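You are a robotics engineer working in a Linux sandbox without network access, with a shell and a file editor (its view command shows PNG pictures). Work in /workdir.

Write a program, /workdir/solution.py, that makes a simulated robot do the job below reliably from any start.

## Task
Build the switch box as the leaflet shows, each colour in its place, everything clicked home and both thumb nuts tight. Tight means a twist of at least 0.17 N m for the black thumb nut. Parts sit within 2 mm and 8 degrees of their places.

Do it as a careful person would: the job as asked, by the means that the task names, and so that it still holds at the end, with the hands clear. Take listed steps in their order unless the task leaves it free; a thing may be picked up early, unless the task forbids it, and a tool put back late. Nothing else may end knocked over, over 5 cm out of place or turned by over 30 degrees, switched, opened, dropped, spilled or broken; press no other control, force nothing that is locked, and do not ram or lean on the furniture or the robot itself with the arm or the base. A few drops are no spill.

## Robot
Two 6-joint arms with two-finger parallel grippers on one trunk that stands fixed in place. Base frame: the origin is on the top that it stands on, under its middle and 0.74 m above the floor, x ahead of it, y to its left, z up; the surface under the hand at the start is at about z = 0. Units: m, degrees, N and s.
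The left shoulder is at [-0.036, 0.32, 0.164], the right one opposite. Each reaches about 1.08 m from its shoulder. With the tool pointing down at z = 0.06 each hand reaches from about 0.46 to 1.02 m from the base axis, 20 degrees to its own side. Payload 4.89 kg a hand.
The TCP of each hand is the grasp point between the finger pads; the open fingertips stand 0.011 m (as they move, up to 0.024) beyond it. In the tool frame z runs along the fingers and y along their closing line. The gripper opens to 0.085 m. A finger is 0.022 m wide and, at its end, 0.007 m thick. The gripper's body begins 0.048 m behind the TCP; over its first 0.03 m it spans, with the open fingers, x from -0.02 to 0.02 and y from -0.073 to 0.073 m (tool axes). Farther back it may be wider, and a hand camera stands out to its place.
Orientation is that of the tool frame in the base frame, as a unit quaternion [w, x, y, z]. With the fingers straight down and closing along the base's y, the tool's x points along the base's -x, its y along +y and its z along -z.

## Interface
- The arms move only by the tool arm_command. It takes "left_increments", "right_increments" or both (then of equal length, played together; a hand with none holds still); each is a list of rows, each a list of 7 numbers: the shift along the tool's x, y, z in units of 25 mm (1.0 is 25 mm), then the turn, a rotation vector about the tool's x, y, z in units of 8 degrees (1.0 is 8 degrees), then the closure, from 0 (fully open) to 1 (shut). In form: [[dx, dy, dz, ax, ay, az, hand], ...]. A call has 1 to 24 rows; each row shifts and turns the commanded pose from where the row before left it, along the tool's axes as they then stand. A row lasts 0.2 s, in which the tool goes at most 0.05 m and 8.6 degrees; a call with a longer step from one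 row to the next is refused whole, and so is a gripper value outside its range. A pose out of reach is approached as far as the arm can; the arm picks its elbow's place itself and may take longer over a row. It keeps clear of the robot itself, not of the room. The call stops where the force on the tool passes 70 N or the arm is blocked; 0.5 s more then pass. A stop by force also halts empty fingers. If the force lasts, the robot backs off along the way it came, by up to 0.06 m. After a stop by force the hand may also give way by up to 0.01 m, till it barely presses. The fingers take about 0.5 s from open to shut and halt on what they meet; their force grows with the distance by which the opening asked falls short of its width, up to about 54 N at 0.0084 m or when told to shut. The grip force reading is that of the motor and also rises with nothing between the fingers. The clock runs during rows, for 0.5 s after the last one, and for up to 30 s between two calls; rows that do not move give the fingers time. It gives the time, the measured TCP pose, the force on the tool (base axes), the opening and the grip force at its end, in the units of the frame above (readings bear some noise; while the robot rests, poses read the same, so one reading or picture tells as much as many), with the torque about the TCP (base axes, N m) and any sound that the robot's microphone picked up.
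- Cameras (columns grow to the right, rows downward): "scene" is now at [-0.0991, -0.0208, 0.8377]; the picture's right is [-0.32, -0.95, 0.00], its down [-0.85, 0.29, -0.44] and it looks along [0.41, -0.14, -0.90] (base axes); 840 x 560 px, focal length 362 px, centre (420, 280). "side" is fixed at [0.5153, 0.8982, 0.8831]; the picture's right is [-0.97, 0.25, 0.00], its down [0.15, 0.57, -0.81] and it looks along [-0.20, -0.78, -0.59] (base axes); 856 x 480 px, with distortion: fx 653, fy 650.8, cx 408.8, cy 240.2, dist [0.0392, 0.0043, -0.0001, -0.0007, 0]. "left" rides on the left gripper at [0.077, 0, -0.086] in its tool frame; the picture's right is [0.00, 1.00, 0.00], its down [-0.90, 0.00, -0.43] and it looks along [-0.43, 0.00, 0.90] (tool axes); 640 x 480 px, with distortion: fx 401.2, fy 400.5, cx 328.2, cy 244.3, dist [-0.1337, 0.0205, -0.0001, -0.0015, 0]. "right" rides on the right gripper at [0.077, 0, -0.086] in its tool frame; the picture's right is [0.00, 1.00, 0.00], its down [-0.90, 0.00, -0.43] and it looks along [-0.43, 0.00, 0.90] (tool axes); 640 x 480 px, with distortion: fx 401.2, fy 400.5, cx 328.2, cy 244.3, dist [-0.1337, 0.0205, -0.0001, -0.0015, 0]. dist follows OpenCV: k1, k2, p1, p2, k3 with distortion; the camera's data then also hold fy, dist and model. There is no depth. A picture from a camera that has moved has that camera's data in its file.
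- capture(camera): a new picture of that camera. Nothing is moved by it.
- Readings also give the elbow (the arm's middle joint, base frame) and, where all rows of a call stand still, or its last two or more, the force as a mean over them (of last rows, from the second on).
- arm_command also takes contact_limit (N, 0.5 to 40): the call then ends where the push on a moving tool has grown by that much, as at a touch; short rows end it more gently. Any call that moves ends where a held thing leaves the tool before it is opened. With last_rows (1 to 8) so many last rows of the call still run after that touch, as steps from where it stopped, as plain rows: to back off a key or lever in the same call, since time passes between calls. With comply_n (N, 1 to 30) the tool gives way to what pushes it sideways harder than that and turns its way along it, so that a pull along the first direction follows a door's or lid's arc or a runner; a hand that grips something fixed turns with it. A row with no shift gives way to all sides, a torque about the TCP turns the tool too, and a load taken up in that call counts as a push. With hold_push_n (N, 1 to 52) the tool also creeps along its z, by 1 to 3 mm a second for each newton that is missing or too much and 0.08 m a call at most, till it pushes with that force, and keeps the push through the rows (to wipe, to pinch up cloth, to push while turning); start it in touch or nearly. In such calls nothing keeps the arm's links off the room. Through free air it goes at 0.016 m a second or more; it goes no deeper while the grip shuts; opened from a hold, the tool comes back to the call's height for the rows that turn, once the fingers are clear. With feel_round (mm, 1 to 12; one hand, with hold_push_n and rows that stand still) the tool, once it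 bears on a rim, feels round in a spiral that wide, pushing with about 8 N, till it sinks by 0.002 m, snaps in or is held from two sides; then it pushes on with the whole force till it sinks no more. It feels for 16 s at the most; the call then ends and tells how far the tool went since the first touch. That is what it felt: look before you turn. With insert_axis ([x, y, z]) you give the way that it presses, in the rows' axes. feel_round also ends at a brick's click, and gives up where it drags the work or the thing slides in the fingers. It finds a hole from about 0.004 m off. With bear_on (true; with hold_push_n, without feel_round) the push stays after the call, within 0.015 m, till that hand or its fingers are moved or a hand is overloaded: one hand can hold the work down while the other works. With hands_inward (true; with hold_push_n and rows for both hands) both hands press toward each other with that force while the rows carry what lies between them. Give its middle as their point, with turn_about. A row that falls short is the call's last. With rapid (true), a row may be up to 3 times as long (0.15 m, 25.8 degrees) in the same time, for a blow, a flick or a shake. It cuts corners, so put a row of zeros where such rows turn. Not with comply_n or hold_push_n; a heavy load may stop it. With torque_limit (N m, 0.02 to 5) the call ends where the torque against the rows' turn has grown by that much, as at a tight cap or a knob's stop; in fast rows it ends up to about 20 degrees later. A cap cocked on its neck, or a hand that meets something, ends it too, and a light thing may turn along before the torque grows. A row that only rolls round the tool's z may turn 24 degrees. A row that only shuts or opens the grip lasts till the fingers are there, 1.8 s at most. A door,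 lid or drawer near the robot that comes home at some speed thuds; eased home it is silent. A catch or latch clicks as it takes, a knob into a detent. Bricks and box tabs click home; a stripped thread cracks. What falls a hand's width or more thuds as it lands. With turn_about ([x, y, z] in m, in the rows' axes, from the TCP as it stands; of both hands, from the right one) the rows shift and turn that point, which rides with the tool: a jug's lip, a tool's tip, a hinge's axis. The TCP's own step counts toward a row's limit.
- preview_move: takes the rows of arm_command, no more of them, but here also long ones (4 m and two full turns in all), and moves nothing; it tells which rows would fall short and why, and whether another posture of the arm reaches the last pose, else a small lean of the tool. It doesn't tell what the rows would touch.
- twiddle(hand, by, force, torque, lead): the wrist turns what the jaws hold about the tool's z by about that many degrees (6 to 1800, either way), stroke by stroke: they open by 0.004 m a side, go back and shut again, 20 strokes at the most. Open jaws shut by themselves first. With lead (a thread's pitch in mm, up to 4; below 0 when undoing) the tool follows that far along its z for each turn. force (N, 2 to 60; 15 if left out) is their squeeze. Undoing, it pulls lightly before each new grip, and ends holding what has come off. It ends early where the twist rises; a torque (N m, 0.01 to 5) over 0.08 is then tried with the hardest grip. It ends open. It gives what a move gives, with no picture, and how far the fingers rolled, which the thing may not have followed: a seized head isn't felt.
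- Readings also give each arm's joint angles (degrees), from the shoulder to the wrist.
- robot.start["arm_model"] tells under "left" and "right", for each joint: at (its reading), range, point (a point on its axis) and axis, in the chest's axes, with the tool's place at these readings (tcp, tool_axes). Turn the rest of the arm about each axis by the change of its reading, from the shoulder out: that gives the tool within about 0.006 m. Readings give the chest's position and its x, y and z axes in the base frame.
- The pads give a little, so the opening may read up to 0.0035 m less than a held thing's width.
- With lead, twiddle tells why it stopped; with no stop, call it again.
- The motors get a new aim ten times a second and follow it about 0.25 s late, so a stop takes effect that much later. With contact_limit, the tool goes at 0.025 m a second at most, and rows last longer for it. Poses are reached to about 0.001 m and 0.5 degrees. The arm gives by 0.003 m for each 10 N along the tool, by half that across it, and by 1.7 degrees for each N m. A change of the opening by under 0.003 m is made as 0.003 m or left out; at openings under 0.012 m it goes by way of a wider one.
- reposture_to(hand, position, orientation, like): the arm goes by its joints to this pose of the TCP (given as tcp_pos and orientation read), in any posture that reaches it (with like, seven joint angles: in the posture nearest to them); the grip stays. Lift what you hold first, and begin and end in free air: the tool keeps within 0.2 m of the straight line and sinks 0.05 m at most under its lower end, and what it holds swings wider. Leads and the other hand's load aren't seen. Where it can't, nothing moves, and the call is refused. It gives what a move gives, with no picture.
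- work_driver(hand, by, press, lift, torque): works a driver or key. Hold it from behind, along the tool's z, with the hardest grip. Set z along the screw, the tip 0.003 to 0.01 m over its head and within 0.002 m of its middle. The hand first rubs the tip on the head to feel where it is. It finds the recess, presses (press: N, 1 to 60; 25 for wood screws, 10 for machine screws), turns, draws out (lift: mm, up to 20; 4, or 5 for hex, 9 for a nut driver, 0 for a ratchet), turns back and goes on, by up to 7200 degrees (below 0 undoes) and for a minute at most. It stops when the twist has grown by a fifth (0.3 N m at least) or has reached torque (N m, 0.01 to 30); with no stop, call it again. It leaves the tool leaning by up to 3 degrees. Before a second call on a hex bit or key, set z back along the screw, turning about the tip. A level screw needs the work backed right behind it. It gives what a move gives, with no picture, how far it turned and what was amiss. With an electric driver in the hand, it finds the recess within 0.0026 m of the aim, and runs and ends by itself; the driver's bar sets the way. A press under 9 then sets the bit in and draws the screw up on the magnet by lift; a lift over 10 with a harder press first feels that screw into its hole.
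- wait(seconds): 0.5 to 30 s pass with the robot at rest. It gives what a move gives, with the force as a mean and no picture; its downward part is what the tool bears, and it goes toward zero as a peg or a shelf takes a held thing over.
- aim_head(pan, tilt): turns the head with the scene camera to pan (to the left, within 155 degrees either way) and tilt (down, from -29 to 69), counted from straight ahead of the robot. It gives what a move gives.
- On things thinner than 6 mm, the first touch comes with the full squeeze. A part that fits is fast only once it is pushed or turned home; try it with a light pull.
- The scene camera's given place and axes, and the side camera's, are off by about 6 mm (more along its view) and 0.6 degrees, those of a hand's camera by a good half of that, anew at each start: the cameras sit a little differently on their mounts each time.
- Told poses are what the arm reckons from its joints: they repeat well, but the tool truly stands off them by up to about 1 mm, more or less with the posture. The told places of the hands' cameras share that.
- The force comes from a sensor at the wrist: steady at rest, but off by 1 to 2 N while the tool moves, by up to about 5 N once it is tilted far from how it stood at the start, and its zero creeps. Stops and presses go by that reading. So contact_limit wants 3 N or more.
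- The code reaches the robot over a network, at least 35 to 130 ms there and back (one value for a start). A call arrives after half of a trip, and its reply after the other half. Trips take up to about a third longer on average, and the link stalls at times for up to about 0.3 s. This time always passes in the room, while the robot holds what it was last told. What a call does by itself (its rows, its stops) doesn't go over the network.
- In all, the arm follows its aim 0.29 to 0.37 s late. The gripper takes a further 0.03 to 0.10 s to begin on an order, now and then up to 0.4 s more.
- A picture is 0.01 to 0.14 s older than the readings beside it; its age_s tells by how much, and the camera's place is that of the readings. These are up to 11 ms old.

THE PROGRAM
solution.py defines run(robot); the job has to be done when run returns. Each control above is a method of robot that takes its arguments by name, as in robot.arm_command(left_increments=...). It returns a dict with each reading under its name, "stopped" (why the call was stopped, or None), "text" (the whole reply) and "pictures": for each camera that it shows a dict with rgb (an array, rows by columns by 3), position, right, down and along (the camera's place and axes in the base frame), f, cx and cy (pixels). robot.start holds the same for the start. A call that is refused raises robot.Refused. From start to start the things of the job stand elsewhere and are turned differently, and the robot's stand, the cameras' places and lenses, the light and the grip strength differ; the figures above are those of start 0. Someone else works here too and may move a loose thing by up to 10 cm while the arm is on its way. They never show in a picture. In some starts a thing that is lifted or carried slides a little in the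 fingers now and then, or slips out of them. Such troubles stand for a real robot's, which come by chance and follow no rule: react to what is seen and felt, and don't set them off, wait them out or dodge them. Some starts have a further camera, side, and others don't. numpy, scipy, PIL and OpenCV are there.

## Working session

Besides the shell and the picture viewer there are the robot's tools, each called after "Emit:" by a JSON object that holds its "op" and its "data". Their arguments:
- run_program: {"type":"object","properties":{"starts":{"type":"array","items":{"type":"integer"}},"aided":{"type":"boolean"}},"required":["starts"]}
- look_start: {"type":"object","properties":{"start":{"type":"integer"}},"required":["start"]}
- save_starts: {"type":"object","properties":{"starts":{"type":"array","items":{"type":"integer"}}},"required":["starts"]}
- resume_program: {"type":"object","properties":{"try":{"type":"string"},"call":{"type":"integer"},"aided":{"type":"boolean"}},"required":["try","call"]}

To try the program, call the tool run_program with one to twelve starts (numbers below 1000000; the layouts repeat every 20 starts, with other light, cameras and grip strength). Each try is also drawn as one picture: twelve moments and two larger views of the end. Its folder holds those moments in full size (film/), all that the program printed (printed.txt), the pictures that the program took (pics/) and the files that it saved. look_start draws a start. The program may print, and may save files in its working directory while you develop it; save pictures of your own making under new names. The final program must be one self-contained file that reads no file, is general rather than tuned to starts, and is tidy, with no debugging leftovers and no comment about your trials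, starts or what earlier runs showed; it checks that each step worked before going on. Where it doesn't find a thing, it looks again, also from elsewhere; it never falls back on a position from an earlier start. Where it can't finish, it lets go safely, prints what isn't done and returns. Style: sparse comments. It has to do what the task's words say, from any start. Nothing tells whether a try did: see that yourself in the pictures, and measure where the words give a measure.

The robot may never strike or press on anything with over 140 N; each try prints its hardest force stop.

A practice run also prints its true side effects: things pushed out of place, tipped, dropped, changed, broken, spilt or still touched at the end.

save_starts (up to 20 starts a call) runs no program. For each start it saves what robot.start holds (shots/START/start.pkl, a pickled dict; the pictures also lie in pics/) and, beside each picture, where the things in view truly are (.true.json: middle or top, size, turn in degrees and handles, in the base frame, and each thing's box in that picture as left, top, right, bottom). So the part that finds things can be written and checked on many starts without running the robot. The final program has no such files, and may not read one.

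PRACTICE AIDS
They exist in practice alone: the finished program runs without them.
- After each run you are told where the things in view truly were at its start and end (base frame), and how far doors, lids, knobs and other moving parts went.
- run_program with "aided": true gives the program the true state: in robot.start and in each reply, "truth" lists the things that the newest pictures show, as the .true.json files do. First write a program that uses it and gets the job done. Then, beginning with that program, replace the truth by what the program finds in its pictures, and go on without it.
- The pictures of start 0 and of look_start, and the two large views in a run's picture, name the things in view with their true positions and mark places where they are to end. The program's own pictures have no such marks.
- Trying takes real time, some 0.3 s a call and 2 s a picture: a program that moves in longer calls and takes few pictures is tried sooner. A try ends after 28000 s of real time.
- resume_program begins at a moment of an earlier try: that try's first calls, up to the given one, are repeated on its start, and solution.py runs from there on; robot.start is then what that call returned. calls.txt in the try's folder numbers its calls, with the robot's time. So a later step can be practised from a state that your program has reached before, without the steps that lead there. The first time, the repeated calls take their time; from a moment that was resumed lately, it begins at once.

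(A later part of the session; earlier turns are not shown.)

```bash
cd /workdir && cat src/e_find.py; cat dev/shots.py; cat dev/trace.py
```

```text
# ---------------------------------------------------------------- finding things

# Each material is a path through (red against green, yellow against blue, log brightness) from plain to glaring.
TINTS = {
    'mat': [(-0.52, -0.06, -0.55), (-0.46, -0.05, 0.1)],
    'dark': [(-0.35, -0.06, -1.3), (0, 0, -1.4), (0, 0, -0.15)],
    'black': [(-0.1, 0, -2.2), (0, 0, -1.1)],
    'hole': [(-0.45, -0.05, -0.5), (-0.35, -0.05, -1.4), (0, 0, -1.6), (0, 0, -0.6)],
    'steel': [(-0.1, 0, 0.0), (0, 0, 0.9)],
    'grey': [(-0.15, -0.02, -0.4), (0, 0, 0.1), (0, 0, 0.6)],
    'stud': [(-0.3, -0.03, -0.5), (0, 0, 0), (0, 0, 0.8)],
    'wine': [(0.4, 0.18, -0.9), (0.2, 0.1, -0.3), (0.06, 0.03, 0.5)],
    'brass': [(0.1, 0.4, -0.6), (0.27, 0.53, 0), (0.2, 0.72, 0.2), (0.08, 0.25, 0.7)],
    'brown': [(0.3, 0.5, -0.7), (0.45, 0.6, -0.1), (0.15, 0.2, 0.45)],
    'red': [(0.8, 0.45, -0.8), (1.3, 0.7, -0.2), (0.35, 0.2, 0.35)],
    'yellow': [(0.05, 0.85, -0.5), (0.2, 1.08, 0.25), (0.08, 0.35, 0.65)],
    'blue': [(-0.45, -0.75, -0.8), (-0.35, -0.97, -0.1), (-0.08, -0.28, 0.45)],
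    'green': [(-0.8, 0.15, -0.8), (-0.92, 0.24, -0.3), (-0.3, 0.1, 0.3)],
}


def likeness(colours, material):
    """From 0 to 1, how well colours pass for a material."""
    r, g, b = np.moveaxis(colours, -1, 0)
    level = (r + g + b) / 3 + 0.1
    scale = np.array([0.1, 0.06 if material in ('mat', 'green') else 0.09, 0.25], np.float32)
    tint = np.stack([(r - g) / level, ((r + g) / 2 - b) / level, np.log(np.maximum(level, 0.05))], -1) / scale
    path = np.array(TINTS[material], np.float32) / scale
    gaps = []
    for a, c in zip(path, path[1:]):
        off = tint - a
        off -= np.clip(off @ (c - a) / dot(c - a, c - a), 0, 1)[..., None] * (c - a)
        gaps.append(np.einsum('...i,...i', off, off))
    return np.exp(-0.5 * np.min(gaps, 0))


def resemblance(sights, T):
    """How well the colours under a shape's faces suit their materials, from 0 to 1."""
    scores = {}
    for view, shape, parent, screens in sights:
        eye = apply(inv(parent @ T), view.eye)
        across = axes(X + 0.37 * Y, shape.middle - eye)[:, :2]
        points = shape.middle + (np.mgrid[-1:1:36j, -1:1:36j].reshape(2, -1).T * shape.radius) @ across.T
        faces = shape.cast(eye, points - eye)
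        points, faces = points[faces >= 0], faces[faces >= 0]
        rays = points - eye
        depth = (shape.offsets[faces] - shape.normals[faces] @ eye) / dot(shape.normals[faces], rays)
        points = apply(parent @ T, eye + depth[:, None] * rays)
        shown = view.shows(points, screens)
        for material in set(shape.materials[faces[shown]]):
            pixels = view.project(points[shown & (shape.materials[faces] == material)])
            scores.setdefault(material, []).extend(likeness(view.sample(view.colour, pixels[None])[0], material))
    weights = [len(values) ** 0.5 for values in scores.values()]
    return float(np.exp(np.average([np.log(np.mean(v) + 0.02) for v in scores.values()], weights=weights))) if scores else 0.0


def edge_field(image, faint):
    """Two channels that give the direction of edges and are near 1 in size wherever one is clear."""
    image = cv2.GaussianBlur(image, (0, 0), 0.6).reshape(*image.shape[:2], -1)
    gx, gy = np.gradient(image, axis=(0, 1))
    size = (gx * gx + gy * gy).sum(-1) + faint ** 2
    return [(gx * gx - gy * gy).sum(-1) / size, (2 * gx * gy).sum(-1) / size]


class Chart:
    """A patch of the bench from straight above, put together from the steepest views."""

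    def __init__(self, views, low, high, pitch, height):
        self.low, self.pitch = np.array(low, float), pitch
        self.size = [fft.next_fast_len(int(n), True) for n in (np.array(high) - low) / pitch]
        grid = self.low + pitch * np.moveaxis(np.indices(self.size), 0, -1)
        self.points = np.dstack([grid, height(grid) if callable(height) else np.full(self.size, height)])
        total, weight, self.clear = 0, 1e-12, np.zeros(self.size, np.float32)
        for view in views:
            shown = view.shows(self.points[::3, ::3]).astype(np.float32)
            shown = cv2.resize(cv2.erode(shown, np.ones((3, 3))), None, fx=3, fy=3)[:self.size[0], :self.size[1]]
            if shown.any():
                colour = view.sample(view.colour, view.project(self.points))
                w = shown ** 4 * (unit(view.eye - self.points)[..., 2] ** 60 + 1e-7)
                total, weight = total + w[..., None] * colour, weight + w
                self.clear = np.maximum(self.clear, shown * likeness(colour, 'mat'))
        self.colour = (total / weight[..., None] if np.ndim(weight) else np.zeros((*self.size, 3))).astype(np.float32)
        self.seen = np.broadcast_to(weight > 1e-9, self.size)
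        self.edges = [fft.rfft2(e * self.seen) for e in edge_field(self.colour, 0.025 + 0.04 * self.colour.mean(-1))]
        self.spectrum = functools.cache(lambda material: fft.rfft2(likeness(self.colour, material) * self.seen))

    def correlate(self, spectra, layers):
        return fft.irfft2(sum(s * fft.rfft2(np.float32(layer), self.size).conj() for s, layer in zip(spectra, layers)), self.size)

    def match(self, shape, stance, yaws, count, where=True):
        """The best places for a shape in this stance: score, x, y and turn about the vertical."""
        n = int(shape.radius / self.pitch) + 3
        grid = np.moveaxis(np.mgrid[-3 * n - 1:3 * n + 2, -3 * n - 1:3 * n + 2], 0, -1).reshape(-1, 2) * self.pitch / 3
        faces = shape.cast(shape.middle + np.c_[grid, np.ones(len(grid))] @ stance, np.tile(-stance[2], (len(grid), 1)))
        names = shape.materials[faces].reshape(6 * n + 3, -1)
        materials = [m for m in sorted(set(names.flat)) if m]
        weights = np.array([(names == m).sum() for m in materials]) ** 0.4
        best, turns = np.full(self.size, -99, np.float32), np.zeros(self.size)
        for yaw in yaws:
            spin = cv2.getRotationMatrix2D((3 * n + 1, 3 * n + 1), float(yaw), 1)
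            masks = [cv2.resize(cv2.warpAffine(np.float32(names == m), spin, names.shape), (2 * n + 1,) * 2, interpolation=cv2.INTER_AREA)
                     for m in materials]
            field = edge_field(np.dstack(masks), 0.2)
            score = np.log(np.maximum(self.correlate(self.edges, field) / np.hypot(*field).sum(), 0.02))
            for m, mask, weight in zip(materials, masks, weights / weights.sum()):
                score += 1.5 * weight * np.log(abs(self.correlate([self.spectrum(m)], [mask / mask.sum()])) + 0.05)
            score = np.roll(score, (n, n), (0, 1))
            turns[score > best] = yaw
            best = np.maximum(best, score)
        peaks = np.argwhere((best == ndimage.maximum_filter(best, max(3, n // 2))) & self.seen & where)
        peaks = peaks[np.argsort(-best[tuple(peaks.T)])[:count]]
        return [(np.exp(best[i, j]), *self.points[i, j, :2], turns[i, j]) for i, j in peaks]


class Thing:
    """Something to find: its shape, the ways it may lie, and where it is."""

    def __init__(self, name, shape, stances=(), seat=(0, 0, 0)):
        self.name, self.kind, self.shape, self.stances = name, name.split()[-1], shape, stances
        self.seat = frame(p=np.array(seat) * MM)
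        self.round = self.kind in ('nut', 'lamp')
        self.T = self.grip = None
        self.entered = self.placed = False
        self.misses, self.turned = [], 0.0

    @property
    def centre(self):
        return apply(self.T, self.shape.middle)

    def credit(self, T):
        """Less than 1 for a pose at which the fingers have already failed to find the thing."""
        return 0.75 ** sum(norm((T - miss)[:3, 3]) < 0.002 and slant(T[:3, 2], miss[:3, 2]) < 10 for miss in self.misses)

    def resting(self, R, x, y, floor):
        T = frame(R, np.array([x, y, 0]) - R @ self.shape.middle)
        return moved(T, (floor - apply(T, self.shape.points)[:, 2].min()) * Z)


LEVEL, LOOSE, FIXED = (2.5, 2.5, 0.5, 1, 1, 8), (2.5, 2.5, 3, 7, 7, 8), (6, 6, 1, 0.2, 0.2, 3)


def best_views(views, shape, T, count, clutter):
    """The views that show most of a thing, and most steeply."""
    corners = apply(T, shape.boxes.corners().reshape(-1, 3))
    rated = []
    for view in views:
        way = view.eye - corners.mean(0)
        rated.append(view.shows(corners).mean() ** 3 * unit(way)[2] ** 2 / norm(way))
    return [(views[k], shape, np.eye(4), views[k].screens + clutter) for k in np.argsort(rated)[::-1][:count] if rated[k] > 0.15 * max(rated)]


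def refine(views, shape, T, spread, clutter=Boxes(), slack=0.8):
    """Fit a rough pose; returns its merit and the pose."""
    sights = best_views(views, shape, T, 3, clutter)
    if not sights:
        return 0.0, T
    wide = int(2 + 0.4 * spread[0] * 2.2 / norm(sights[0][0].eye - T[:3, 3]))
    T, share = fit(sights, T, spread, wide, slack, (2.5, 1.5, 1, 1))
    return share * resemblance(sights, T), T


def find_large(shape, views, height, yaws, low=(0, -0.7), high=(0.7, 0.7), z=0.0, pattern=None, clutter=Boxes()):
    """Merit and pose of a thing that stands level; its pattern lies at that height."""
    chart, pattern = Chart(views, low, high, 0.004, height + z), pattern or shape
    found = [refine(views, shape, flat(x, y, yaw + half, z) @ frame(p=-pattern.middle * [1, 1, 0]), FIXED, clutter)
             for _, x, y, yaw in chart.match(pattern, np.eye(3), yaws, 3) for half in ((0, 180) if len(yaws) > 30 else (0,))]
    return max(found, key=lambda f: f[0], default=(0.0, None))


def over(stand, points, margin=0.0):
    local = (np.asarray(points)[..., :2] - stand.T[:2, 3]) @ stand.T[:2, :2]
    return (abs(local) < stand.shape.size[:2] / 2 + margin).all(-1)


def top(stand):
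    return stand.T[2, 3] + {'tray': FOAM, 'chassis': PLATE, 'cover': DECK}[stand.kind] * MM


def floor(stands, points, margin=0.0):
    return np.max([over(stand, points, margin) * top(stand) for stand in stands] + [np.zeros(np.shape(points)[:-1])], 0)


def guesses(thing, stands, R, x, y):
    """The ways a part may rest at this spot, each with how far it may be off."""
    spot = np.array([x, y, 0])
    low = float(floor(stands, spot, -0.003))
    for height in {low, float(floor(stands, spot, 0.003))}:
        yield thing.resting(R, x, y, height), LEVEL
    for stand in stands:
        if over(stand, spot, -0.003):
            if stand.kind == 'chassis':
                yield from ((thing.resting(R, x, y, z * MM), LOOSE) for z in (PLATE + 1, SOCKET))
                yield from ((thing.resting(turn(stand.T[:3, :3] @ way, 27) @ R, x, y, PLATE * MM), LOOSE) for way in (X, -X, Y, -Y))
            elif R[2, 2] > 0.9 and thing.kind in ('fuse', 'rocker', 'relay'):
                yield thing.resting(R, x, y, top(stand) - 0.0065), (2.5, 2.5, 2, 3, 3, 8)
        elif over(stand, spot, thing.shape.radius) and top(stand) < low + 0.02:
            local = apply(inv(stand.T), spot) * [1, 1, 0]
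            half = stand.shape.size * [0.5, 0.5, 0] - [0.003, 0.003, 0]
            away = stand.T[:3, :3] @ (local - np.clip(local, -half, half))
            yield from ((thing.resting(turn(cross(Z, away), lean) @ R, x, y, low), LOOSE) for lean in (15, 30))


def candidates(thing, views, chart, stands, where, count, least=0.0):
    """Fitted poses of a part with their merits."""
    spots = [(score * weight, weight, turn(Z, yaw) @ stance, x, y) for stance, yaws, weight in thing.stances if weight >= least
             for score, x, y, yaw in chart.match(thing.shape, stance, yaws, count, where)]
    spots.sort(key=lambda spot: -spot[0])
    found = []
    for yaw, some in ((0, count), (12, 2), (-12, 2)):
        for score, weight, R, x, y in spots[:some]:
            for T, spread in guesses(thing, stands, turn(Z, yaw) @ R, x, y) if score > 0.3 * spots[0][0] else ():
                merit, T = refine(views, thing.shape, T, spread)
                found.append((merit * weight * (0.93 if spread is LOOSE else 1), T))
        if any(merit > 0.5 for merit, _ in found):
            break
    return found


def reads_upright(views, T):
    """Above zero if the meter's face reads 88.8 V from this side, below zero if from the other."""
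    text = np.zeros((64, 160), np.float32)
    for x, y in itertools.product((27, 59, 107), (21, 42)):
        cv2.ellipse(text, (x, y), (11, 10), 0, 0, 360, 1.0, 5)
    cv2.polylines(text, [np.array([(135, 39), (144, 59), (153, 39)])], False, 3.0, 4)
    grid = np.dstack([*np.meshgrid(np.linspace(-20, 20, 160), np.linspace(8, -8, 64)), np.full((64, 160), 3.5)]) * MM

    def detail(image):
        return unit((cv2.GaussianBlur(image, (0, 0), 3) - cv2.GaussianBlur(image, (0, 0), 12)).ravel())

    faces = [view.sample(view.colour, view.project(apply(T, grid))).sum(-1) for view in views if view.shows(apply(T, grid[::9, ::9])).all()]
    return sum(detail(face) @ (detail(text) - detail(text)[::-1]) for face in faces)


def make_parts():
    """The small parts in the leaflet's order, with the ways they may lie and their seats."""
    full, half = range(0, 360, 15), range(0, 180, 15)
    up, down, deck = np.eye(3), turn(X, 180), PLATE + DECK
    flanks = [(turn(X, 88), full, 0.8), (turn(X, -88), full, 0.8)]
    fuses = [Thing(f'{c} fuse', fuse(c), [(turn(Y, -87), full, 1), (up, half, 0.9), (down, half, 0.85), flanks[0]], (x, 0, SOCKET))
             for c, x in FUSE_X.items()]
    relay = Thing('relay', RELAY, [(turn(X, 90), full, 1), (turn(X, -90), full, 0.97), (turn(Y, 90), full, 0.8),
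                                   (turn(Y, -90), full, 0.8), (down, full, 0.8), (up, half, 0.7)], (-52, 0, SOCKET))
    nuts = [Thing(f'{k} nut', NUT, [(up, [0], 1), (down, [0], 0.97), (turn(X, 90), full, 0.8)], (x, 0, deck))
            for k, x in (('first', -97), ('second', 97))]
    meter = Thing('meter', METER, [(up, range(0, 180, 10), 1), (down, half, 0.7), (turn(Y, 86), full, 0.7), *flanks], (-52, 0, deck))
    lying = [(turn(Y, -84), full, 1), (turn(Y, 84), full, 0.97), (up, full, 0.9), (turn(X, 169), full, 0.7), *flanks]
    rockers = [Thing(f'{c} rocker', rocker(c), lying, (x, -9, deck)) for c, x in PANEL_X.items()]
    lamps = [Thing(f'{c} lamp', lamp(c), [(turn(Y, -84), full, 1), (up, [0], 0.8)], (x, 17, deck)) for c, x in PANEL_X.items()]
    return [*fuses, relay, *nuts, meter, *rockers, *lamps]
import pickle,glob,cv2,numpy as np,sys
code=''.join(open(f).read() for f in sorted(glob.glob('/workdir/src/[a-z]_*.py'))); open('/workdir/tmp/all.py','w').write(code)
exec(compile(code,'/workdir/tmp/all.py','exec'))
np.set_printoptions(suppress=True,precision=2,linewidth=200)
def records(f):
    with open(f,'rb') as h:
        while True:
            try: yield pickle.load(h)
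            except EOFError: return
def rundir(run): return sorted(glob.glob('/workdir/runs/%s*'%run))[-1]
def shots(run,lo=0,hi=99999):
    out=[]
    for r in records(rundir(run)+'/shots.pkl'):
        if lo<=r['call']<=hi:
            v=View.__new__(View); v.__dict__.update(r['view']); v.screens=Boxes(**r['view']['screens']); v.rgb=cv2.imdecode(r['png'],1); v.call=r['call']; v.hand=r['hand']
            v.things=[Thing('chassis',CHASSIS),Thing('cover',COVER,seat=(0,0,PLATE)),Thing('tray',TRAY)]+make_parts()
            for t,(T,g,p) in zip(v.things,r['things']):
                t.T,t.grip,t.placed=T,g,p
                for h in r['hands']:
                    if h[4]==t.name: t.T=h[0]@g
            v.hands=r['hands']; v.by={t.name:t for t in v.things}; out.append(v)
    return out
def crop(v,p,mm=30,size=330,draw=(),gain=1.0):
    c=v.project(p); r=mm*.401/norm(v.eye-p); sc=size/2/r
    up=v.project(p+.001*Z)-c; a=np.arctan2(up[0],-up[1]) if abs(unit(v.eye-p)[2])<.9 else 0
    R=np.array([[np.cos(a),np.sin(a)],[-np.sin(a),np.cos(a)]])*sc; M=np.c_[R,size/2-R@c]
    im=cv2.warpAffine(v.rgb,M,(size,size),flags=cv2.INTER_CUBIC); im=np.clip(255*(im*(gain*120/v.mat[1])/255)**.8,0,255).astype(np.uint8)
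    for shape,T in draw:
        q,_,w=outline(v,shape,T,v.screens)
        for x in (v.project(apply(T,q))@R.T+M[:,2])*16: cv2.circle(im,(int(x[0]),int(x[1])),9,(255,0,255),-1,cv2.LINE_AA,4)
    cv2.putText(im,'%d %s'%(v.call,v.hand),(2,13),0,.5,(255,255,0),1); return im
def save(ims,cols=4):
    ims=list(ims)
    while len(ims)%cols: ims.append(ims[0]*0)
    cv2.imwrite('/workdir/tmp/m.png',np.vstack([np.hstack(ims[i:i+cols]) for i in range(0,len(ims),cols)])[...,::-1])
class Stub:
    class Refused(Exception): pass
def bench(run,v):
    """An Assembler in the state of this shot."""
    start=pickle.load(open('/workdir/shots/0/start.pkl','rb')); r=Stub(); r.start=start; b=Assembler(r)
    st=pickle.load(open(sorted(glob.glob(rundir(run)+'/state*.pkl'))[0],'rb'))
    b.furniture=Boxes(**st['furniture']); b.mat=Chart.__new__(Chart); b.mat.__dict__.update(st['mat']); b.last=dict(start)
    for t,s in zip(b.things,v.things): t.T,t.grip,t.placed=s.T,s.grip,s.placed
    for h,(T,w,q,mount,load) in zip(b.hands,v.hands):
        b.last.update({h.name+'_tcp_pos':T[:3,3],h.name+'_orientation':np.roll(Rotation.from_matrix(T[:3,:3]).as_quat(),1),h.name+'_grip_width':w,h.name+'_joint angles':np.insert(q,2,0)})
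        h.aim,h.mount,h.load=T,mount,next((t for t in b.things if t.name==load),None)
    b.by={t.name:t for t in b.things}; return b


import pickle,time,copy,os,traceback
np.set_printoptions(suppress=True,precision=2,linewidth=200)
MOVES=open('moves.pkl','wb'); LOG=open('log.txt','w')
S=dict(calls=0,depth=0,truth={},n=0,bench=None)
def say(*a): print('%6.1f #%d '%(S['bench'].last['clock'],S['calls'])+' '*S['depth']+' '.join(str(x) for x in a),flush=True,file=LOG)
def six(T): return np.r_[T[:3,3]*1000,np.degrees(logm(T[:3,:3]))].round(2)
def short(v):
    if isinstance(v,(Hand,Thing)): return v.name
    if isinstance(v,Pick): return 'pick %s w%.1f o%.1f tilt%.0f p%s'%(v.hand.name,v.width*1e3,v.opening*1e3,slant((S['thing'].T@inv(v.grip))[:3,2],-Z),(v.grip[:3,3]*1e3).round(1))
    if isinstance(v,(bool,np.bool_,type(None))): return str(v)
    if isinstance(v,(float,np.floating)): return '%.3f'%v
    if isinstance(v,tuple): return '('+','.join(short(x) for x in v)+')'
    if isinstance(v,np.ndarray) and v.shape==(4,4): return str((v[:3,3]*1e3).round(1))
    return type(v).__name__
def wrap(cls,name,quiet=False):
    f=getattr(cls,name)
    def g(self,*a,**k):
        t=time.process_time(); S['depth']+=1
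        try: r=f(self,*a,**k)
        except Trouble as e:
            S['depth']-=1; say(name,*[x.name for x in a if isinstance(x,(Hand,Thing))],'TROUBLE',e); raise
        S['depth']-=1
        if not quiet or not r: say(name,*[x.name for x in a if isinstance(x,(Hand,Thing))],'->',short(r),'cpu %.1f'%(time.process_time()-t))
        return r
    setattr(cls,name,g)
def overlay(items,tag,scale=3,box=55):
    ims=[]
    for view,pairs in items:
        c=view.project(apply(pairs[0][1],pairs[0][0].middle)); r=max(box,int(pairs[0][0].radius*420/norm(view.eye-pairs[0][1][:3,3]))); sc=scale*box/r
        M=np.array([[sc,0,-(c[0]-r)*sc],[0,sc,-(c[1]-r)*sc]]); im=cv2.warpAffine(view.rgb,M,(2*box*scale,2*box*scale),flags=cv2.INTER_CUBIC)
        im=np.clip(im*(120/view.mat[1]),0,255).astype(np.uint8)
        for (shape,T,screens),col in zip(pairs,((255,0,255),(255,255,0))):
            p,_,w=outline(view,shape,T,screens)
            for q in (view.project(apply(T,p))-(c-r))*sc*16: cv2.circle(im,(int(q[0]),int(q[1])),11,col,-1,cv2.LINE_AA,4)
        ims.append(im)
    im=np.hstack(ims); cv2.putText(im,'%d %s'%(S['calls'],tag),(2,13),0,.5,(255,255,255),1); os.makedirs('ov',exist_ok=True)
    cv2.imwrite('ov/%04d_%s.jpg'%(S['calls'],tag.replace(' ','_')),im[...,::-1],[1,92])
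_call=Cell.call
def call(self,name,**k):
    S['calls']+=1; r=_call(self,name,**k)
    if name=='capture': S['shot']=S.get('shot',0)+1
    if name=='arm_command':
        h=self.hands['right_increments' in k]; pickle.dump((S['calls'],h.name,k,r,h.pose,h.joints,h.force,h.width),MOVES); MOVES.flush()
    for t in self.last.get('truth') or []: S['truth'][t['name']+(str(np.round(t['centre'][:2],1)) if 'nut' in t['name'] else '')]=t
    extra=[l[:110] for l in self.last['text'].split('\n') if l.startswith(('heard','fingers rolled')) or 'fell short' in l or 'fall short' in l]
    if r and 'changed by as much' not in r or extra: say('  !',(r or '')[:130],*extra)
    return r
Cell.call=call
_gauge=Assembler.gauge
def gauge(self,hand,views,parents=None,*a,**k):
    th=hand.load; before=th.grip.copy(); m=_gauge(self,hand,views,parents,*a,**k); P=parents or [hand.pose]*len(views)
    d=np.r_[(apply(th.grip,th.shape.middle)-apply(before,th.shape.middle))*1000,np.degrees(logm(th.grip[:3,:3]@before[:3,:3].T))].round(2)
    say('gauge',hand.name,len(views),'merit %.2f'%m,'change',d,'w %.1f'%(hand.width*1e3))
    overlay([(v,[(th.shape,p@th.grip,v.screens+self.clutter())]+([(self.base.shape,p@inv(hand.pose)@self.base.T,v.screens+hand.body().at(p))] if parents else [])) for v,p in zip(views,P)],'gauge '+th.name)
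    return m
Assembler.gauge=gauge
_confirm=Assembler.confirm
def confirm(self,thing,first,last):
    before=thing.centre; r=_confirm(self,thing,first,last)
    say('confirm',r,'merit %.2f %.2f'%tuple(refine([v],thing.shape,thing.T,(1,1,1,1,1,1))[0] for v in(first,last)),'change',((thing.centre-before)*1e3).round(1),'at',(thing.centre*1e3).round(1),'low %.1f'%(apply(thing.T,thing.shape.points)[:,2].min()*1e3),'up',thing.T[2,:3].round(2))
    overlay([(v,[(thing.shape,thing.T,None)]) for v in(first,last)],'confirm '+thing.name); return r
Assembler.confirm=confirm
_spot=Bench.spot_parts
def spot_parts(self,parts,*a,**k):
    r=_spot(self,parts,*a,**k); say('spot',*['%s %.2f'%(p.name[:1]+p.kind,r[p][0] if p in r else 0) for p in parts]); return r
Bench.spot_parts=spot_parts
_reg=Bench.register
def register(self,view,*a):
    T,s=_reg(self,view,*a); say('register %.2f'%s,six(inv(self.base.T)@T)); return T,s
Bench.register=register
_left=Assembler.left_to_go
def left_to_go(self,hand,T):
    r=_left(self,hand,T); say('left %.2f'%r,'side',((hand.pose-T)[:2,3]@self.chassis.T[:2,:2]*1e3).round(2),'F',hand.force); return r
Assembler.left_to_go=left_to_go
_bear=Assembler.bear_down
def bear_down(self,hand,most,lowest,*a):
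    log=[]; f=hand.follow
    def follow(*a,**k):
        n=self.snapped; r=f(*a,**k); log.append('%.1f:%.0f(%.0f,%.0f)%s'%((hand.pose[2,3]-lowest)*1e3,*(hand.force-hand.zero)[[2,0,1]],'*'*int(self.snapped>n))); return r
    hand.follow=follow
    try: return _bear(self,hand,most,lowest,*a)
    finally: del hand.follow; say('bear',*log)
Assembler.bear_down=bear_down
for n in 'yields any_pick drag pick_up hand_over put_down search take_stock enter press screw_down tighten twiddle recover come_over'.split(): wrap(Assembler,n)
for n in 'sight look meeting locate suits step_aside adjusted drive'.split(): wrap(Assembler,n,True)
wrap(Hand,'calibrate')
_set_in=Assembler.set_in
def set_in(self,thing):
    S['thing']=thing
    mat=copy.copy(self.mat); mat.spectrum=mat.edges=mat.colour=None
    pickle.dump(dict(things=[{k:v for k,v in t.__dict__.items() if k not in('shape','stances','seen')} for t in self.things],furniture=self.furniture.__dict__,mat=mat.__dict__,
        hands=[dict(mount=h.mount,mat=h.mat,aim=h.aim,opening=h.opening,span=h.span,load=h.load and h.load.name) for h in self.hands]),open('state%d.pkl'%S['calls'],'wb'))
    say('=====',thing.name,None if thing.T is None else (thing.centre*1e3).round(0))
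    if thing.name==globals().get('UNTIL'): raise SystemExit
    if thing.placed: return
    try: _set_in(self,thing)
    except Trouble as e: say('SETBACK',thing.name,e); raise
    if S['truth']:
        self.call('capture',camera='scene'); ch=[t for t in S['truth'].values() if 'chassis' in t['name']][0]; C=flat(*ch['centre'][:2],ch['yaw'])
        for t in self.last['truth']:
            if all(w in t['name'] for w in thing.name.replace('first','').replace('second','').split()): say('TRUE',(apply(inv(C),t['centre'])-apply(thing.seat,thing.shape.middle)).round(4)*1e3,t['yaw']-ch['yaw'],t['tilt'])
Assembler.set_in=set_in
def run(robot):
    b=S['bench']=Assembler(robot)
    try:
        if globals().get('RESUME'):
            st=pickle.load(open('/workdir/runs/%s/state%d.pkl'%RESUME,'rb')); S['calls']=RESUME[1]
            for t,d in zip(b.things,st['things']): t.__dict__.update(d)
            b.furniture=Boxes(**st['furniture']); b.mat=Chart.__new__(Chart); b.mat.__dict__.update(st['mat'])
            for h,d in zip(b.hands,st['hands']): h.__dict__.update(d); h.load=next((t for t in b.things if t.name==d['load']),None)
            b.build()
        else: b.build()
    except SystemExit: pass
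    except Exception: print(traceback.format_exc()); say(traceback.format_exc())
    say('END cpu %.0f'%time.process_time())
_tighten=Assembler.tighten
def tighten(self,hand,nut):
    log=[]; f=hand.follow; z=hand.read('moment')[2]
    def follow(*a,**k):
        r=f(*a,**k); log.append('%.2f'%(hand.read('moment')[2]-z)); return r
    hand.follow=follow
    try: return _tighten(self,hand,nut)
    finally: del hand.follow; say('twists',*log)
Assembler.tighten=tighten
_lift=Assembler.lift
def lift(self,hand):
    log=[]; f=hand.follow
    def follow(*a,**k):
        try: return f(*a,**k)
        finally: log.append('%.1f:%.0f(%.0f,%.0f)'%(hand.pose[2,3]*1e3,*(hand.force-hand.zero)[[2,0,1]]))
    hand.follow=follow; log.append('%.1f'%(hand.pose[2,3]*1e3))
    try: return _lift(self,hand)
    finally: del hand.follow; say('lift',*log)
Assembler.lift=lift
_picture=Hand.picture
def picture(self):
    v=_picture(self); b=self.cell
    pickle.dump(dict(call=S['calls'],hand=self.name,png=cv2.imencode('.png',v.rgb)[1],view={k:(x.__dict__ if k=='screens' else x) for k,x in v.__dict__.items() if k not in('rgb','hand')},
        things=[(t.T,t.grip,t.placed) for t in b.things],hands=[(h.pose,h.width,h.joints,h.mount,h.load and h.load.name) for h in b.hands]),SHOTS); SHOTS.flush()
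    return v
SHOTS=open('shots.pkl','wb'); Hand.picture=picture
```

```bash
cd /workdir && cat src/c_shapes.py; cat dev/fake.py; cat dev/fakes.sh; ls dev; cat dev/sub.py
```

```text
# ---------------------------------------------------------------- shapes of the things (millimetres)

def block(x0, x1, y0, y1, z0, z1):
    return np.array(list(itertools.product((x0, x1), (y0, y1), (z0, z1))), float)


def slab(long, wide, z0, z1, x=0.0, y=0.0):
    return block(x - long / 2, x + long / 2, y - wide / 2, y + wide / 2, z0, z1)


def lathe(profile, x=0.0, y=0.0, sides=16):
    """From pairs of diameter and height."""
    a = (np.arange(sides) + 0.5) * 2 * np.pi / sides
    r = (1 + 1 / np.cos(np.pi / sides)) / 4
    return np.array([(x + d * r * np.cos(t), y + d * r * np.sin(t), z) for d, z in profile for t in a])


class Shape:
    """Convex solids, each with its material. Marks take up no room; stains have no clear edge either."""

    def __init__(self, solids, marks=(), stains=()):
        planes, edges, sides, self.spans, self.materials = [], [], [], [], []
        for k, (material, points) in enumerate([*solids, *marks, *stains]):
            hull = ConvexHull(points * MM)
            _, pick, face = np.unique(hull.equations.round(6) + 0.0, axis=0, return_index=True, return_inverse=True)
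            for i, j in itertools.product(range(len(face)), range(3)):
                if face[i] < face[hull.neighbors[i, j]] and k < len(solids) + len(marks):
                    edges.append(hull.points[np.delete(hull.simplices[i], j)])
                    sides.append(len(planes) + face[[i, hull.neighbors[i, j]]])
            self.spans.append(slice(len(planes), len(planes) + len(pick)))
            self.materials += [material] * len(pick)
            planes += list(hull.equations[pick])
        self.normals, self.offsets = np.array(planes)[:, :3], -np.array(planes)[:, 3]
        self.edges, self.sides, self.materials = np.array(edges), np.array(sides), np.array(self.materials + [''])
        self.points = np.concatenate([points for _, points in solids]) * MM
        self.boxes = Boxes.spans([np.c_[points.min(0), points.max(0)] for _, points in solids])
        self.middle = (self.points.min(0) + self.points.max(0)) / 2
        self.size = np.ptp(self.points, axis=0)
        self.radius = norm(self.points - self.middle).max()

    def cast(self, eyes, rays):
        """The face that each ray meets first, or -1."""
        room = (self.offsets[:, None] - self.normals @ np.reshape(eyes, (-1, 3)).T).astype(np.float32)
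        slope = self.normals.astype(np.float32) @ rays.T.astype(np.float32)
        slope[slope == 0] = 1e-9
        far = room / slope
        enter, leave = np.where(slope < 0, far, 0), np.where(slope > 0, far, 9)
        depth, face = np.full(len(rays), 9.0), np.full(len(rays), -1)
        for span in self.spans:
            first = enter[span].max(0)
            hit = np.flatnonzero((first < leave[span].min(0)) & (first < depth))
            depth[hit], face[hit] = first[hit], span.start + enter[span][:, hit].argmax(0)
        return face


PLATE, SOCKET, DECK, STUD, FOAM = 4.3, 14.0, 56.0, 71.5, 13.0
FUSE_X = {'blue': -10, 'red': 14, 'yellow': 38, 'brown': 62}
PANEL_X = {'red': -4, 'green': 20, 'yellow': 44, 'blue': 68}

CHASSIS = Shape([('steel', slab(250.2, 59.4, 0, PLATE)), ('dark', slab(28, 22, PLATE, SOCKET, -52)),
                 ('brown', block(-38, 68.2, 14, 19, PLATE, PLATE + 1.5))]
                + [('dark', slab(12, 26, PLATE, SOCKET, x)) for x in FUSE_X.values()]
                + [('stud', lathe([(4.8, PLATE), (4.8, STUD)], x, sides=10)) for x in (-97, 97)])
COVER = Shape([('grey', slab(220, 56, 0, DECK))],
              [('hole', slab(45.5, 26.4, DECK, DECK + 0.02, -52))]
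              + [('hole', slab(12.8, 18.8, DECK, DECK + 0.02, x, -9)) for x in PANEL_X.values()]
              + [('hole', lathe([(10, DECK), (10, DECK + 0.02)], x, 17)) for x in PANEL_X.values()]
              + [('hole', lathe([(6, DECK), (6, DECK + 0.02)], x, sides=10)) for x in (-97, 97)])
TRAY = Shape([('steel', slab(208.7, 137, 0, FOAM - 1)), ('dark', slab(203.3, 131.6, 1, FOAM))])
LEAFLET = Shape([('grey', np.r_[block(0, 2, -210, 210, 0, 0), block(148, 150, -210, 210, 257, 257)])])
RELAY = Shape([('dark', slab(22.4, 15, 0, 24.7)), ('brass', slab(6.1, 0.8, -7.3, 0, 6.05))]
              + [('brass', slab(0.8, 5, -7.3, 0, -7.05, y)) for y in (-4.2, 4.2)])
NUT = Shape([('dark', lathe([(24.7, 5.8), (24.7, 14.9), (22.6, 16)], sides=24)), ('brass', lathe([(13, 0), (13, 5.8)]))],
            [('black', lathe([(5.6, -0.02), (5.6, 16.02)], sides=10))])
METER = Shape([('dark', slab(47.7, 28.9, 0, 3.5)), ('dark', slab(45, 26, -17.3, 0))], stains=[('wine', slab(40, 21, 3.5, 3.52))])


def fuse(colour):
    return Shape([(colour, slab(4, 18.2, 0, 10.2)), (colour, slab(4.9, 18.8, 10.2, 12.2))]
                 + [('steel', np.r_[slab(0.7, 5.1, -5.4, 0, 0, y), slab(0.3, 3.4, -6.4, 0, 0, y)]) for y in (-4.65, 4.65)])


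def rocker(colour):
    key = np.array([(x, y, z) for x in (-4.9, 4.9) for y, z in ((-6.9, 2), (7.4, 2), (-7.3, 4.7), (6.6, 7.3))])
    return Shape([('dark', slab(12.3, 18.4, -14, 0)), ('dark', slab(15, 20.9, 0, 2)), (colour, key)]
                 + [('steel', slab(4.7, 0.8, -20, -14, 0, y)) for y in (-3.5, 3.5)])


def lamp(colour):
    return Shape([('dark', lathe([(8, -17.1), (9.6, -15.6), (9.6, 0)])), ('stud', lathe([(12.6, 0), (12.6, 2.1)])),
                  (colour, lathe([(10.7, 2.1), (10.7, 8.2), (8.9, 10.6), (4, 11.5)]))])


def pads(width):
    h, t = width / 2 / MM + 0.05, tip(width) / MM
    rim = [(k * (6 + 5.1 * np.cos(a)), t - 5.1 + 5.1 * np.sin(a)) for k in (-1, 1) for a in np.linspace(0, np.pi / 2, 6)]
    return Shape([(material, np.array([(x, k * (h + y), z) for x, z in rim + [(-11.1, t - 37.6), (11.1, t - 37.6)] for y in depths]))
                  for k in (-1, 1) for material, depths in (('dark', (0, 1.55)), ('grey', (1.55, 6.5)))])
"""Kinematic stand-in: tests planning on the true poses, without pictures."""
import sys,time,traceback; sys.path.insert(0,'dev')
from data import *
import glob,os
code=''.join(open(f).read() for f in sorted(glob.glob('/workdir/src/[a-z]_*.py'))); open('/workdir/tmp/all.py','w').write(code) if not os.environ.get('NOW') else 0
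exec(compile(code,'/workdir/tmp/all.py','exec'))
np.set_printoptions(suppress=True,precision=2,linewidth=200)
class Fake:
    Refused=KeyError
    def __init__(s,start):
        s.start=dict(start); s.now=dict(start); s.now['text']=''; s.now['stopped']=None; s.clock=0
        s.link={h:Linkage(start['arm_model'][h],np.array(start['chest position'])) for h in('left','right')}
        s.T={h:frame(Rotation.from_quat(np.roll(start[h+'_orientation'],-1)).as_matrix(),start[h+'_tcp_pos']) for h in s.link}
    def arm_command(s,**k):
        h='left' if 'left_increments' in k else 'right'; rows=k[h+'_increments']
        for r in rows:
            assert norm(np.array(r[:3]))<=2.0001 and (norm(np.array(r[3:6]))*8<=8.6 or abs(r[5])*8<=24 and abs(r[3])+abs(r[4])<1e-6),r
            s.T[h]=s.T[h]@frame(expm(np.radians(r[3:6])*8),np.array(r[:3])*.025)
        q=s.link[h].inverse(s.T[h],0); s.clock+=.2*len(rows)+.6
        if not np.isfinite(q).all(): print('   UNREACHABLE',h,s.T[h][:3,3]); q=np.array(s.now[h+'_joint angles'])[[0,1,3,4,5,6]]
        w=.085*(1-rows[-1][6]); w=max(w,s.block.get(h,0))
        s.now.update({h+'_tcp_pos':s.T[h][:3,3].copy(),h+'_orientation':np.roll(Rotation.from_matrix(s.T[h][:3,:3]).as_quat(),1),h+'_joint angles':np.insert(q,2,0),h+'_grip_width':w,'clock':s.clock})
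        return dict(s.now)
    def capture(s,camera):
        s.clock+=.1; s.shots+=1
        return dict(s.now,pictures={camera:dict(rgb=np.zeros((480,640,3),np.uint8),f=401,cx=320,cy=240)})
class Blind(Assembler):
    def gauge(s,*a,**k): return 1
    def locate(s,*a,**k): return True
    def confirm(s,*a): return True
    def track(s,v): pass
    def register(s,v,*a): return s.base.T,1
    def screw_down(s,*a): return True
    def grasp(s,thing,pick):
        s.robot.block[pick.hand.name]=pick.width; s.notes.append('%s%.0f'%(pick.hand.name[0],slant((thing.T@inv(pick.grip))[:3,2],-Z))+('n' if pick.opening-pick.width<.007 else '')); return super().grasp(thing,pick)
    def hand_over(s,giver,thing):
        s.robot.block[giver.other.name]=FITS[thing.kind].width*MM; r=super().hand_over(giver,thing); s.notes.append('H' if r else 'h'); s.robot.block[(giver if r else giver.other).name]=0; return r
    def put_down(s,hand): s.notes.append('PUT'); super().put_down(hand); s.robot.block[hand.name]=0
    def look(s,hand,*a,**k):
        v=super().look(hand,*a,**k)
        if not v: s.notes.append('noview'+('S' if k.get('beside') else ''))
        return v
    def drag(s,*a): s.notes.append('DRAG%.0f%s'%(norm(a[-2])*1e3,'' if a[-1] else 'B')); super().drag(*a)
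    def bear_down(s,hand,most,lowest,*a): s.snapped=True; return 50,lowest
    def discount(s,v): pass
    def step_aside(s,*a,**k):
        r=super().step_aside(*a,**k); s.notes+=[] if r else ['ASIDEFAIL']; return r
reads_upright=lambda *a:1
def scene(s):
    f='/workdir/tmp/scene%d.pkl'%s
    if not os.path.exists(f):
        L,V,m=calibrated(globals(),s); V=[v for v in V if v.tag=='survey']; b=Assembler(Fake(L['start'])); b.survey=lambda:V; b.take_stock()
        mat=b.mat; mat.spectrum=mat.edges=mat.colour=None; st={k:v for k,v in L['start'].items() if k!='pictures'}
        pickle.dump((st,[t.T for t in b.things],b.furniture.__dict__,mat.__dict__),open(f,'wb'))
    st,Ts,fu,mat=pickle.load(open(f,'rb')); r=Fake(st); r.block={}; r.shots=0; b=Blind(r); b.notes=[]
    for t,T in zip(b.things,Ts): t.T=T
    b.furniture=Boxes(**fu); b.mat=Chart.__new__(Chart); b.mat.__dict__.update(mat); return b
if __name__=='__main__':
    for s in map(int,sys.argv[1:]):
        import faulthandler; faulthandler.dump_traceback_later(200,exit=True)
        b=scene(s); t0=time.time(); row=[]
        for th in [*b.parts[:5],b.cover,*b.parts[5:]]:
            b.notes=[]
            if th.T is None: row.append(th.name+':MISSING'); continue
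            try: b.set_in(th)
            except Trouble as e:
                b.notes.append('TROUBLE '+th.name+' '+str(e)+str(th.centre.round(3))); th.grip=None; th.placed=True; th.T=b.home(th)
                for h in b.hands: h.load=None
            b.robot.block={}; row.append('.'.join(b.notes).replace('ASIDEFAIL','AF'))
        print(s,'clock %.0f shots %d cpu %.0f |'%(b.robot.clock,b.robot.shots,time.time()-t0),' '.join(row),flush=True)
#!/bin/bash
cd /workdir; export OMP_NUM_THREADS=1 OPENBLAS_NUM_THREADS=1; rm -f tmp/fk_*
echo "$@" | tr ' ' '\n' | xargs -P2 -I{} sh -c 'python3 dev/fake.py {} > tmp/fk_{} 2>&1'
for s in "$@"; do grep -v -E '^  File "/nix|^Thread' tmp/fk_$s | head -14 | cut -c1-300; done
ba.py
base0.py
base1.py
build.sh
cam.py
close0.py
data.py
exp1.py
fake.py
fakes.sh
last.sh
lay.py
log.sh
meas.py
mont.py
ov.py
pic.py
shots.py
sub.py
survey0.py
t_big.py
t_cal.py
t_chart.py
t_col.py
t_col2.py
t_find.py
t_fing.py
t_give.py
t_grip.py
t_kin.py
t_land.py
t_large.py
t_noise.py
t_noise2.py
t_nut.py
t_parts.py
t_pole.py
t_room.py
t_see.py
t_tray.py
t_tune.py
trace.py
why.py
x_fuse.py
x_map.py
x_nut.py
def sub(path, old, new, n=1):
    path='/workdir/src/'+path+'.py' if '/' not in path else path
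    s=open(path).read(); assert s.count(old)>=1, (path, old); open(path,'w').write(s.replace(old,new,n))
def between(path, a, b, new):
    path='/workdir/src/'+path+'.py' if '/' not in path else path
    s=open(path).read(); i=s.index(a); j=s.index(b,i) if b else len(s); open(path,'w').write(s[:i]+new+s[j:])
```

```bash
cd /workdir && cat runs/031*/log.txt | grep ' confirm True' | awk '{print int($7*10)/10}' | sort | uniq -c; cat runs/031*/log.txt | grep ' confirm False' | wc -l; grep -h ' confirm True' runs/031*/log.txt | awk '$7<0.45' | cut -c1-150; cat dev/log.sh; cat tmp/g.py
```

```text
      1 0.1
     11 0.2
     15 0.3
     44 0.4
     57 0.5
     43 0.6
     28 0.7
18
 276.1 #185  confirm True merit 0.78 0.36 change [0.  0.2 0.5] at [309.2   5.4   2.6] low 0.5 up [1.   0.   0.05]
1680.5 #942  confirm True merit 0.49 0.40 change [-0.3  0.   0.7] at [262.9 -15.    6.8] low 0.8 up [-1.  -0.   0.1]
3234.6 #1229  confirm True merit 0.56 0.32 change [ 1.  -0.1  3.7] at [277.3  19.1   8.5] low 0.0 up [ 1.   -0.1   0.01]
3306.1 #1280  confirm True merit 0.50 0.37 change [-0.1 -0.2  0.6] at [310.4 178.6   6.6] low 0.7 up [-1.    0.    0.09]
3450.0 #1372  confirm True merit 0.47 0.34 change [0.  0.  0.3] at [ 405.1 -136.     6.4] low 0.3 up [-0.99  0.    0.1 ]
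3470.0 #1388  confirm True merit 0.51 0.42 change [0.  0.2 0.4] at [385.6  -4.7   6.4] low 0.5 up [-1.    0.    0.09]
 286.6 #174  confirm True merit 0.63 0.26 change [-0.1 -0.  -0.2] at [369.1 -53.4  16. ] low 6.7 up [0. 0. 1.]
1167.4 #557  confirm True merit 0.68 0.43 change [-0.2 -0.7 -0.1] at [411.5  82.2   6.9] low 0.0 up [ 1.  -0.   0.1]
1285.8 #639  confirm True merit 0.46 0.44 change [0.6 1.  1.2] at [379.4  49.4  13.7] low 0.0 up [ 0.01 -0.    1.  ]
1172.4 #585  confirm True merit 0.55 0.37 change [-0.1  0.4  0.2] at [ 472.1 -124.4    7.3] low 0.0 up [ 1.   -0.02  0.05]
1491.5 #817  confirm True merit 0.47 0.39 change [ 0. -0. -0.] at [191.7  46.1   6. ] low 0.0 up [-0.99  0.    0.1 ]
1557.5 #866  confirm True merit 0.53 0.44 change [0.1 0.1 0.3] at [ 411.4 -144.2    6.3] low 0.2 up [-0.99  0.    0.11]
 554.2 #301  confirm True merit 0.61 0.35 change [-0.  -0.   0.4] at [71.8 -4.8  2.6] low 0.4 up [ 1.   -0.    0.06]
1674.8 #857  confirm True merit 0.52 0.44 change [-0.1  0.1  0.3] at [ 478.2 -243.6    6.4] low 0.4 up [-1.   0.   0.1]
1855.1 #956  confirm True merit 0.53 0.44 change [-0.2  0.1  0.1] at [ 409.7 -142.3    6.1] low 0.0 up [-0.99  0.    0.11]
 233.1 #154  confirm True merit 0.72 0.34 change [0.2 0.  0.5] at [105.   33.3   2.7] low 0.5 up [ 1.   -0.    0.05]
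 397.8 #274  confirm True merit 0.69 0.44 change [-0.2  0.1  0.4] at [161.2 -60.3   7.8] low 0.3 up [-0.  1. -0.]
1215.1 #670  confirm True merit 0.65 0.36 change [0.1 0.8 2. ] at [351.8  21.2   7.9] low 0.0 up [1.   0.04 0.01]
1472.3 #858  confirm True merit 0.55 0.31 change [-0.1 -0.   0.6] at [508.4 -14.9   6.7] low 0.6 up [-0.99  0.    0.11]
 167.7 #94  confirm True merit 0.77 0.24 change [ 0.  -0.   0.1] at [201.4 201.2   2.2] low 0.0 up [1.   0.   0.06]
 409.9 #230  confirm True merit 0.21 0.20 change [2.4 1.6 1.1] at [412.1 -94.4   9.4] low 0.0 up [-0.03  0.01  1.  ]
1113.0 #762  confirm True merit 0.29 0.15 change [-2.6 -1.3  6.1] at [139.8   9.4   9.4] low 0.0 up [-0.02  0.02  1.  ]
1471.2 #1009  confirm True merit 0.67 0.39 change [0.5 0.4 0.1] at [336.1 -15.4   8.5] low 0.8 up [0.   1.   0.03]
1738.6 #1148  confirm True merit 0.52 0.41 change [ 0.4 -0.1  0. ] at [353.7 -12.4   8.6] low 0.0 up [ 0.09  1.   -0.01]
1806.3 #1184  confirm True merit 0.52 0.25 change [ 0.8  0.2 -0.1] at [350.  -16.9  11.7] low 0.0 up [0.31 0.94 0.13]
1929.3 #1240  confirm True merit 0.48 0.44 change [ 0.6  2.3 -2.5] at [349.5 -17.4   9.5] low 1.6 up [-0.02  1.    0.02]
1996.8 #1266  confirm True merit 0.53 0.27 change [-0.1  0.3 -1.2] at [344.8 -19.5  19.3] low 2.1 up [-0.02 -0.39  0.92]
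2054.8 #1300  confirm True merit 0.71 0.25 change [-0.1 -0.2  0.2] at [345.6 -18.7  22.6] low 5.9 up [-0.05 -0.23  0.97]
2078.8 #1315  confirm True merit 0.62 0.28 change [-0.8  0.1 -0.1] at [344.3 -18.6  16.9] low 0.0 up [-0.03 -0.25  0.97]
2174.8 #1366  confirm True merit 0.72 0.24 change [-1.4  0.5  0.8] at [340.7 -17.2  17. ] low 0.0 up [-0.15 -0.15  0.98]
2297.1 #1428  confirm True merit 0.62 0.33 change [-0.   0.   0.1] at [341.4 -18.6  17.5] low 0.0 up [ 0.03 -0.3   0.95]
2361.9 #1463  confirm True merit 0.56 0.21 change [-1.  -0.   0.9] at [341.5 -17.5  18.9] low 2.8 up [-0.16 -0.43  0.89]
2483.4 #1525  confirm True merit 0.47 0.25 change [-1.5  2.1  2.3] at [345.  -13.1  13.6] low 0.0 up [ 0.93 -0.36 -0.03]
2503.4 #1540  confirm True merit 0.62 0.21 change [-0.  -0.1  0.6] at [342.6 -15.7  18.2] low 1.1 up [ 0.   -0.23  0.97]
 938.3 #494  confirm True merit 0.33 0.35 change [-0.   0.1  0.1] at [ 425.  -283.6    8.2] low 0.1 up [-0.  0. -1.]
1186.5 #573  confirm True merit 0.40 0.32 change [0.6 3.2 4.9] at [ 195.8 -168.6   13.2] low 0.0 up [-0.12 -0.01  0.99]
1329.2 #678  confirm True merit 0.29 0.31 change [0.9 1.6 1.7] at [ 341.8 -354.5    9.9] low 0.0 up [ 0.01 -1.    0.09]
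1636.5 #909  confirm True merit 0.47 0.42 change [ 0.1 -0.2  0.2] at [238.5  97.1   6.2] low 0.2 up [-1.  -0.   0.1]
1790.0 #995  confirm True merit 0.35 0.40 change [ 0.1 -0.   0.1] at [398.  128.4   6.1] low 0.1 up [-0.99 -0.    0.1 ]
#!/bin/bash
# log.sh run lo hi [grep] : compact log
R=$(ls -d /workdir/runs/$1* | tail -1); F=$R/log.txt; [ -f $F ] || F=$R/printed.txt
awk -v a=$2 -v b=$3 '{n=substr($2,2)+0} (n>=a && n<=b) || $2 !~ /^#/' $F | grep -E "${4:-.}" | sed -E 's/ cpu [0-9]\.[0-9]//; s/^ *[0-9.]+ #/#/; s/\[ +/[/g; s/ +\]/]/g' | tr -s ' ' | cut -c1-${5:-170}
import sys,pickle,numpy as np
sys.path.insert(0,'dev')
np.set_printoptions(suppress=True,precision=2,linewidth=200)
def records(p):
    f=open(p,'rb')
    while True:
        try: yield pickle.load(f)
        except EOFError: return
run,lo,hi=sys.argv[1],int(sys.argv[2]),int(sys.argv[3])
for c,h,k,r,T,q,F,w in records(f'runs/{run}/moves.pkl'):
    if lo<=c<=hi: print(c,h,(T[:3,3]*1e3).round(2).tolist(),'F',F,'w %.1f'%(w*1e3),'j6 %.1f'%q[5])
```

```bash
cd /workdir && grep -H SETBACK runs/031*/log.txt | sed 's#runs/031_start##; s#/log.txt##' | cut -c1-120
```

```text
65: 235.8 #157 SETBACK yellow fuse it slipped out of the fingers
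65: 512.1 #346 SETBACK cover it slipped out of the fingers
65: 544.5 #365 SETBACK cover it slipped out of the fingers
65:1270.2 #679 SETBACK yellow rocker it slipped out of the fingers
68: 232.7 #142 SETBACK red fuse it is not home
68:1064.1 #486 SETBACK second nut it is not home
68:1247.3 #517 SETBACK second nut it is not home
68:1505.1 #557 SETBACK second nut it is not home
68:1691.3 #589 SETBACK second nut it is not home
68:1976.0 #661 SETBACK second nut it is not home
68:2167.1 #694 SETBACK second nut it is not home
69: 250.4 #150 SETBACK yellow fuse it slipped out of the fingers
69: 324.5 #199 SETBACK brown fuse it slipped out of the fingers
69:1270.7 #629 SETBACK blue rocker it sits badly in the hand
69:1330.4 #672 SETBACK red lamp no way to grip it
69:1350.8 #679 SETBACK red lamp no way to grip it
69:1369.2 #686 SETBACK red lamp no way to grip it
69:1388.7 #693 SETBACK red lamp no way to grip it
69:1465.1 #727 SETBACK red lamp no way to grip it
69:1485.9 #734 SETBACK red lamp no way to grip it
69:1507.2 #741 SETBACK red lamp no way to grip it
69:1527.2 #748 SETBACK red lamp no way to grip it
69:1603.4 #780 SETBACK red lamp no way to grip it
69:1627.9 #788 SETBACK red lamp no way to grip it
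69:1652.0 #796 SETBACK red lamp no way to grip it
69:1675.4 #804 SETBACK red lamp no way to grip it
69:1761.8 #839 SETBACK red lamp no way to grip it
69:1789.4 #847 SETBACK red lamp no way to grip it
70: 331.4 #213 SETBACK brown fuse no clear way
70: 402.9 #257 SETBACK relay the grip missed
70: 443.5 #277 SETBACK relay the grip missed
70: 607.2 #384 SETBACK first nut the grip missed
72: 273.9 #187 SETBACK brown fuse it could not be sighted
72:1540.2 #770 SETBACK blue rocker no clear way
73:  76.2 #47 SETBACK blue fuse out of reach
73: 504.8 #343 SETBACK cover it does not go down
73: 572.2 #404 SETBACK cover the box is not where it was
73: 631.5 #441 SETBACK cover it does not go down
74: 661.9 #444 SETBACK yellow fuse it does not go in
74: 904.5 #652 SETBACK yellow fuse it does not go in
74:1120.3 #768 SETBACK yellow fuse it slipped out of the fingers
74:1277.1 #882 SETBACK brown fuse it sits badly in the hand
74:1408.3 #970 SETBACK brown fuse it is not home
74:1539.4 #1046 SETBACK relay it could not be sighted
74:1636.1 #1101 SETBACK relay it could not be sighted
74:1746.7 #1154 SETBACK relay the grip missed
74:1814.4 #1190 SETBACK relay the grip missed
74:2004.5 #1272 SETBACK relay the grip missed
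74:2062.2 #1306 SETBACK relay the grip missed
74:2086.0 #1321 SETBACK relay the grip missed
74:2182.3 #1372 SETBACK relay the grip missed
74:2273.6 #1416 SETBACK relay the grip missed
74:2304.4 #1434 SETBACK relay the grip missed
74:2370.0 #1469 SETBACK relay the grip missed
74:2404.8 #1488 SETBACK relay the grip missed
74:2490.6 #1531 SETBACK relay the grip missed
74:2511.2 #1546 SETBACK relay the grip missed
75: 820.2 #430 SETBACK second nut it slipped out of the fingers
75: 849.6 #449 SETBACK second nut it slipped out of the fingers
75:1306.8 #667 SETBACK green rocker it slipped out of the fingers
76: 106.3 #67 SETBACK blue fuse it slipped out of the fingers
76: 148.3 #97 SETBACK blue fuse it is not home
```

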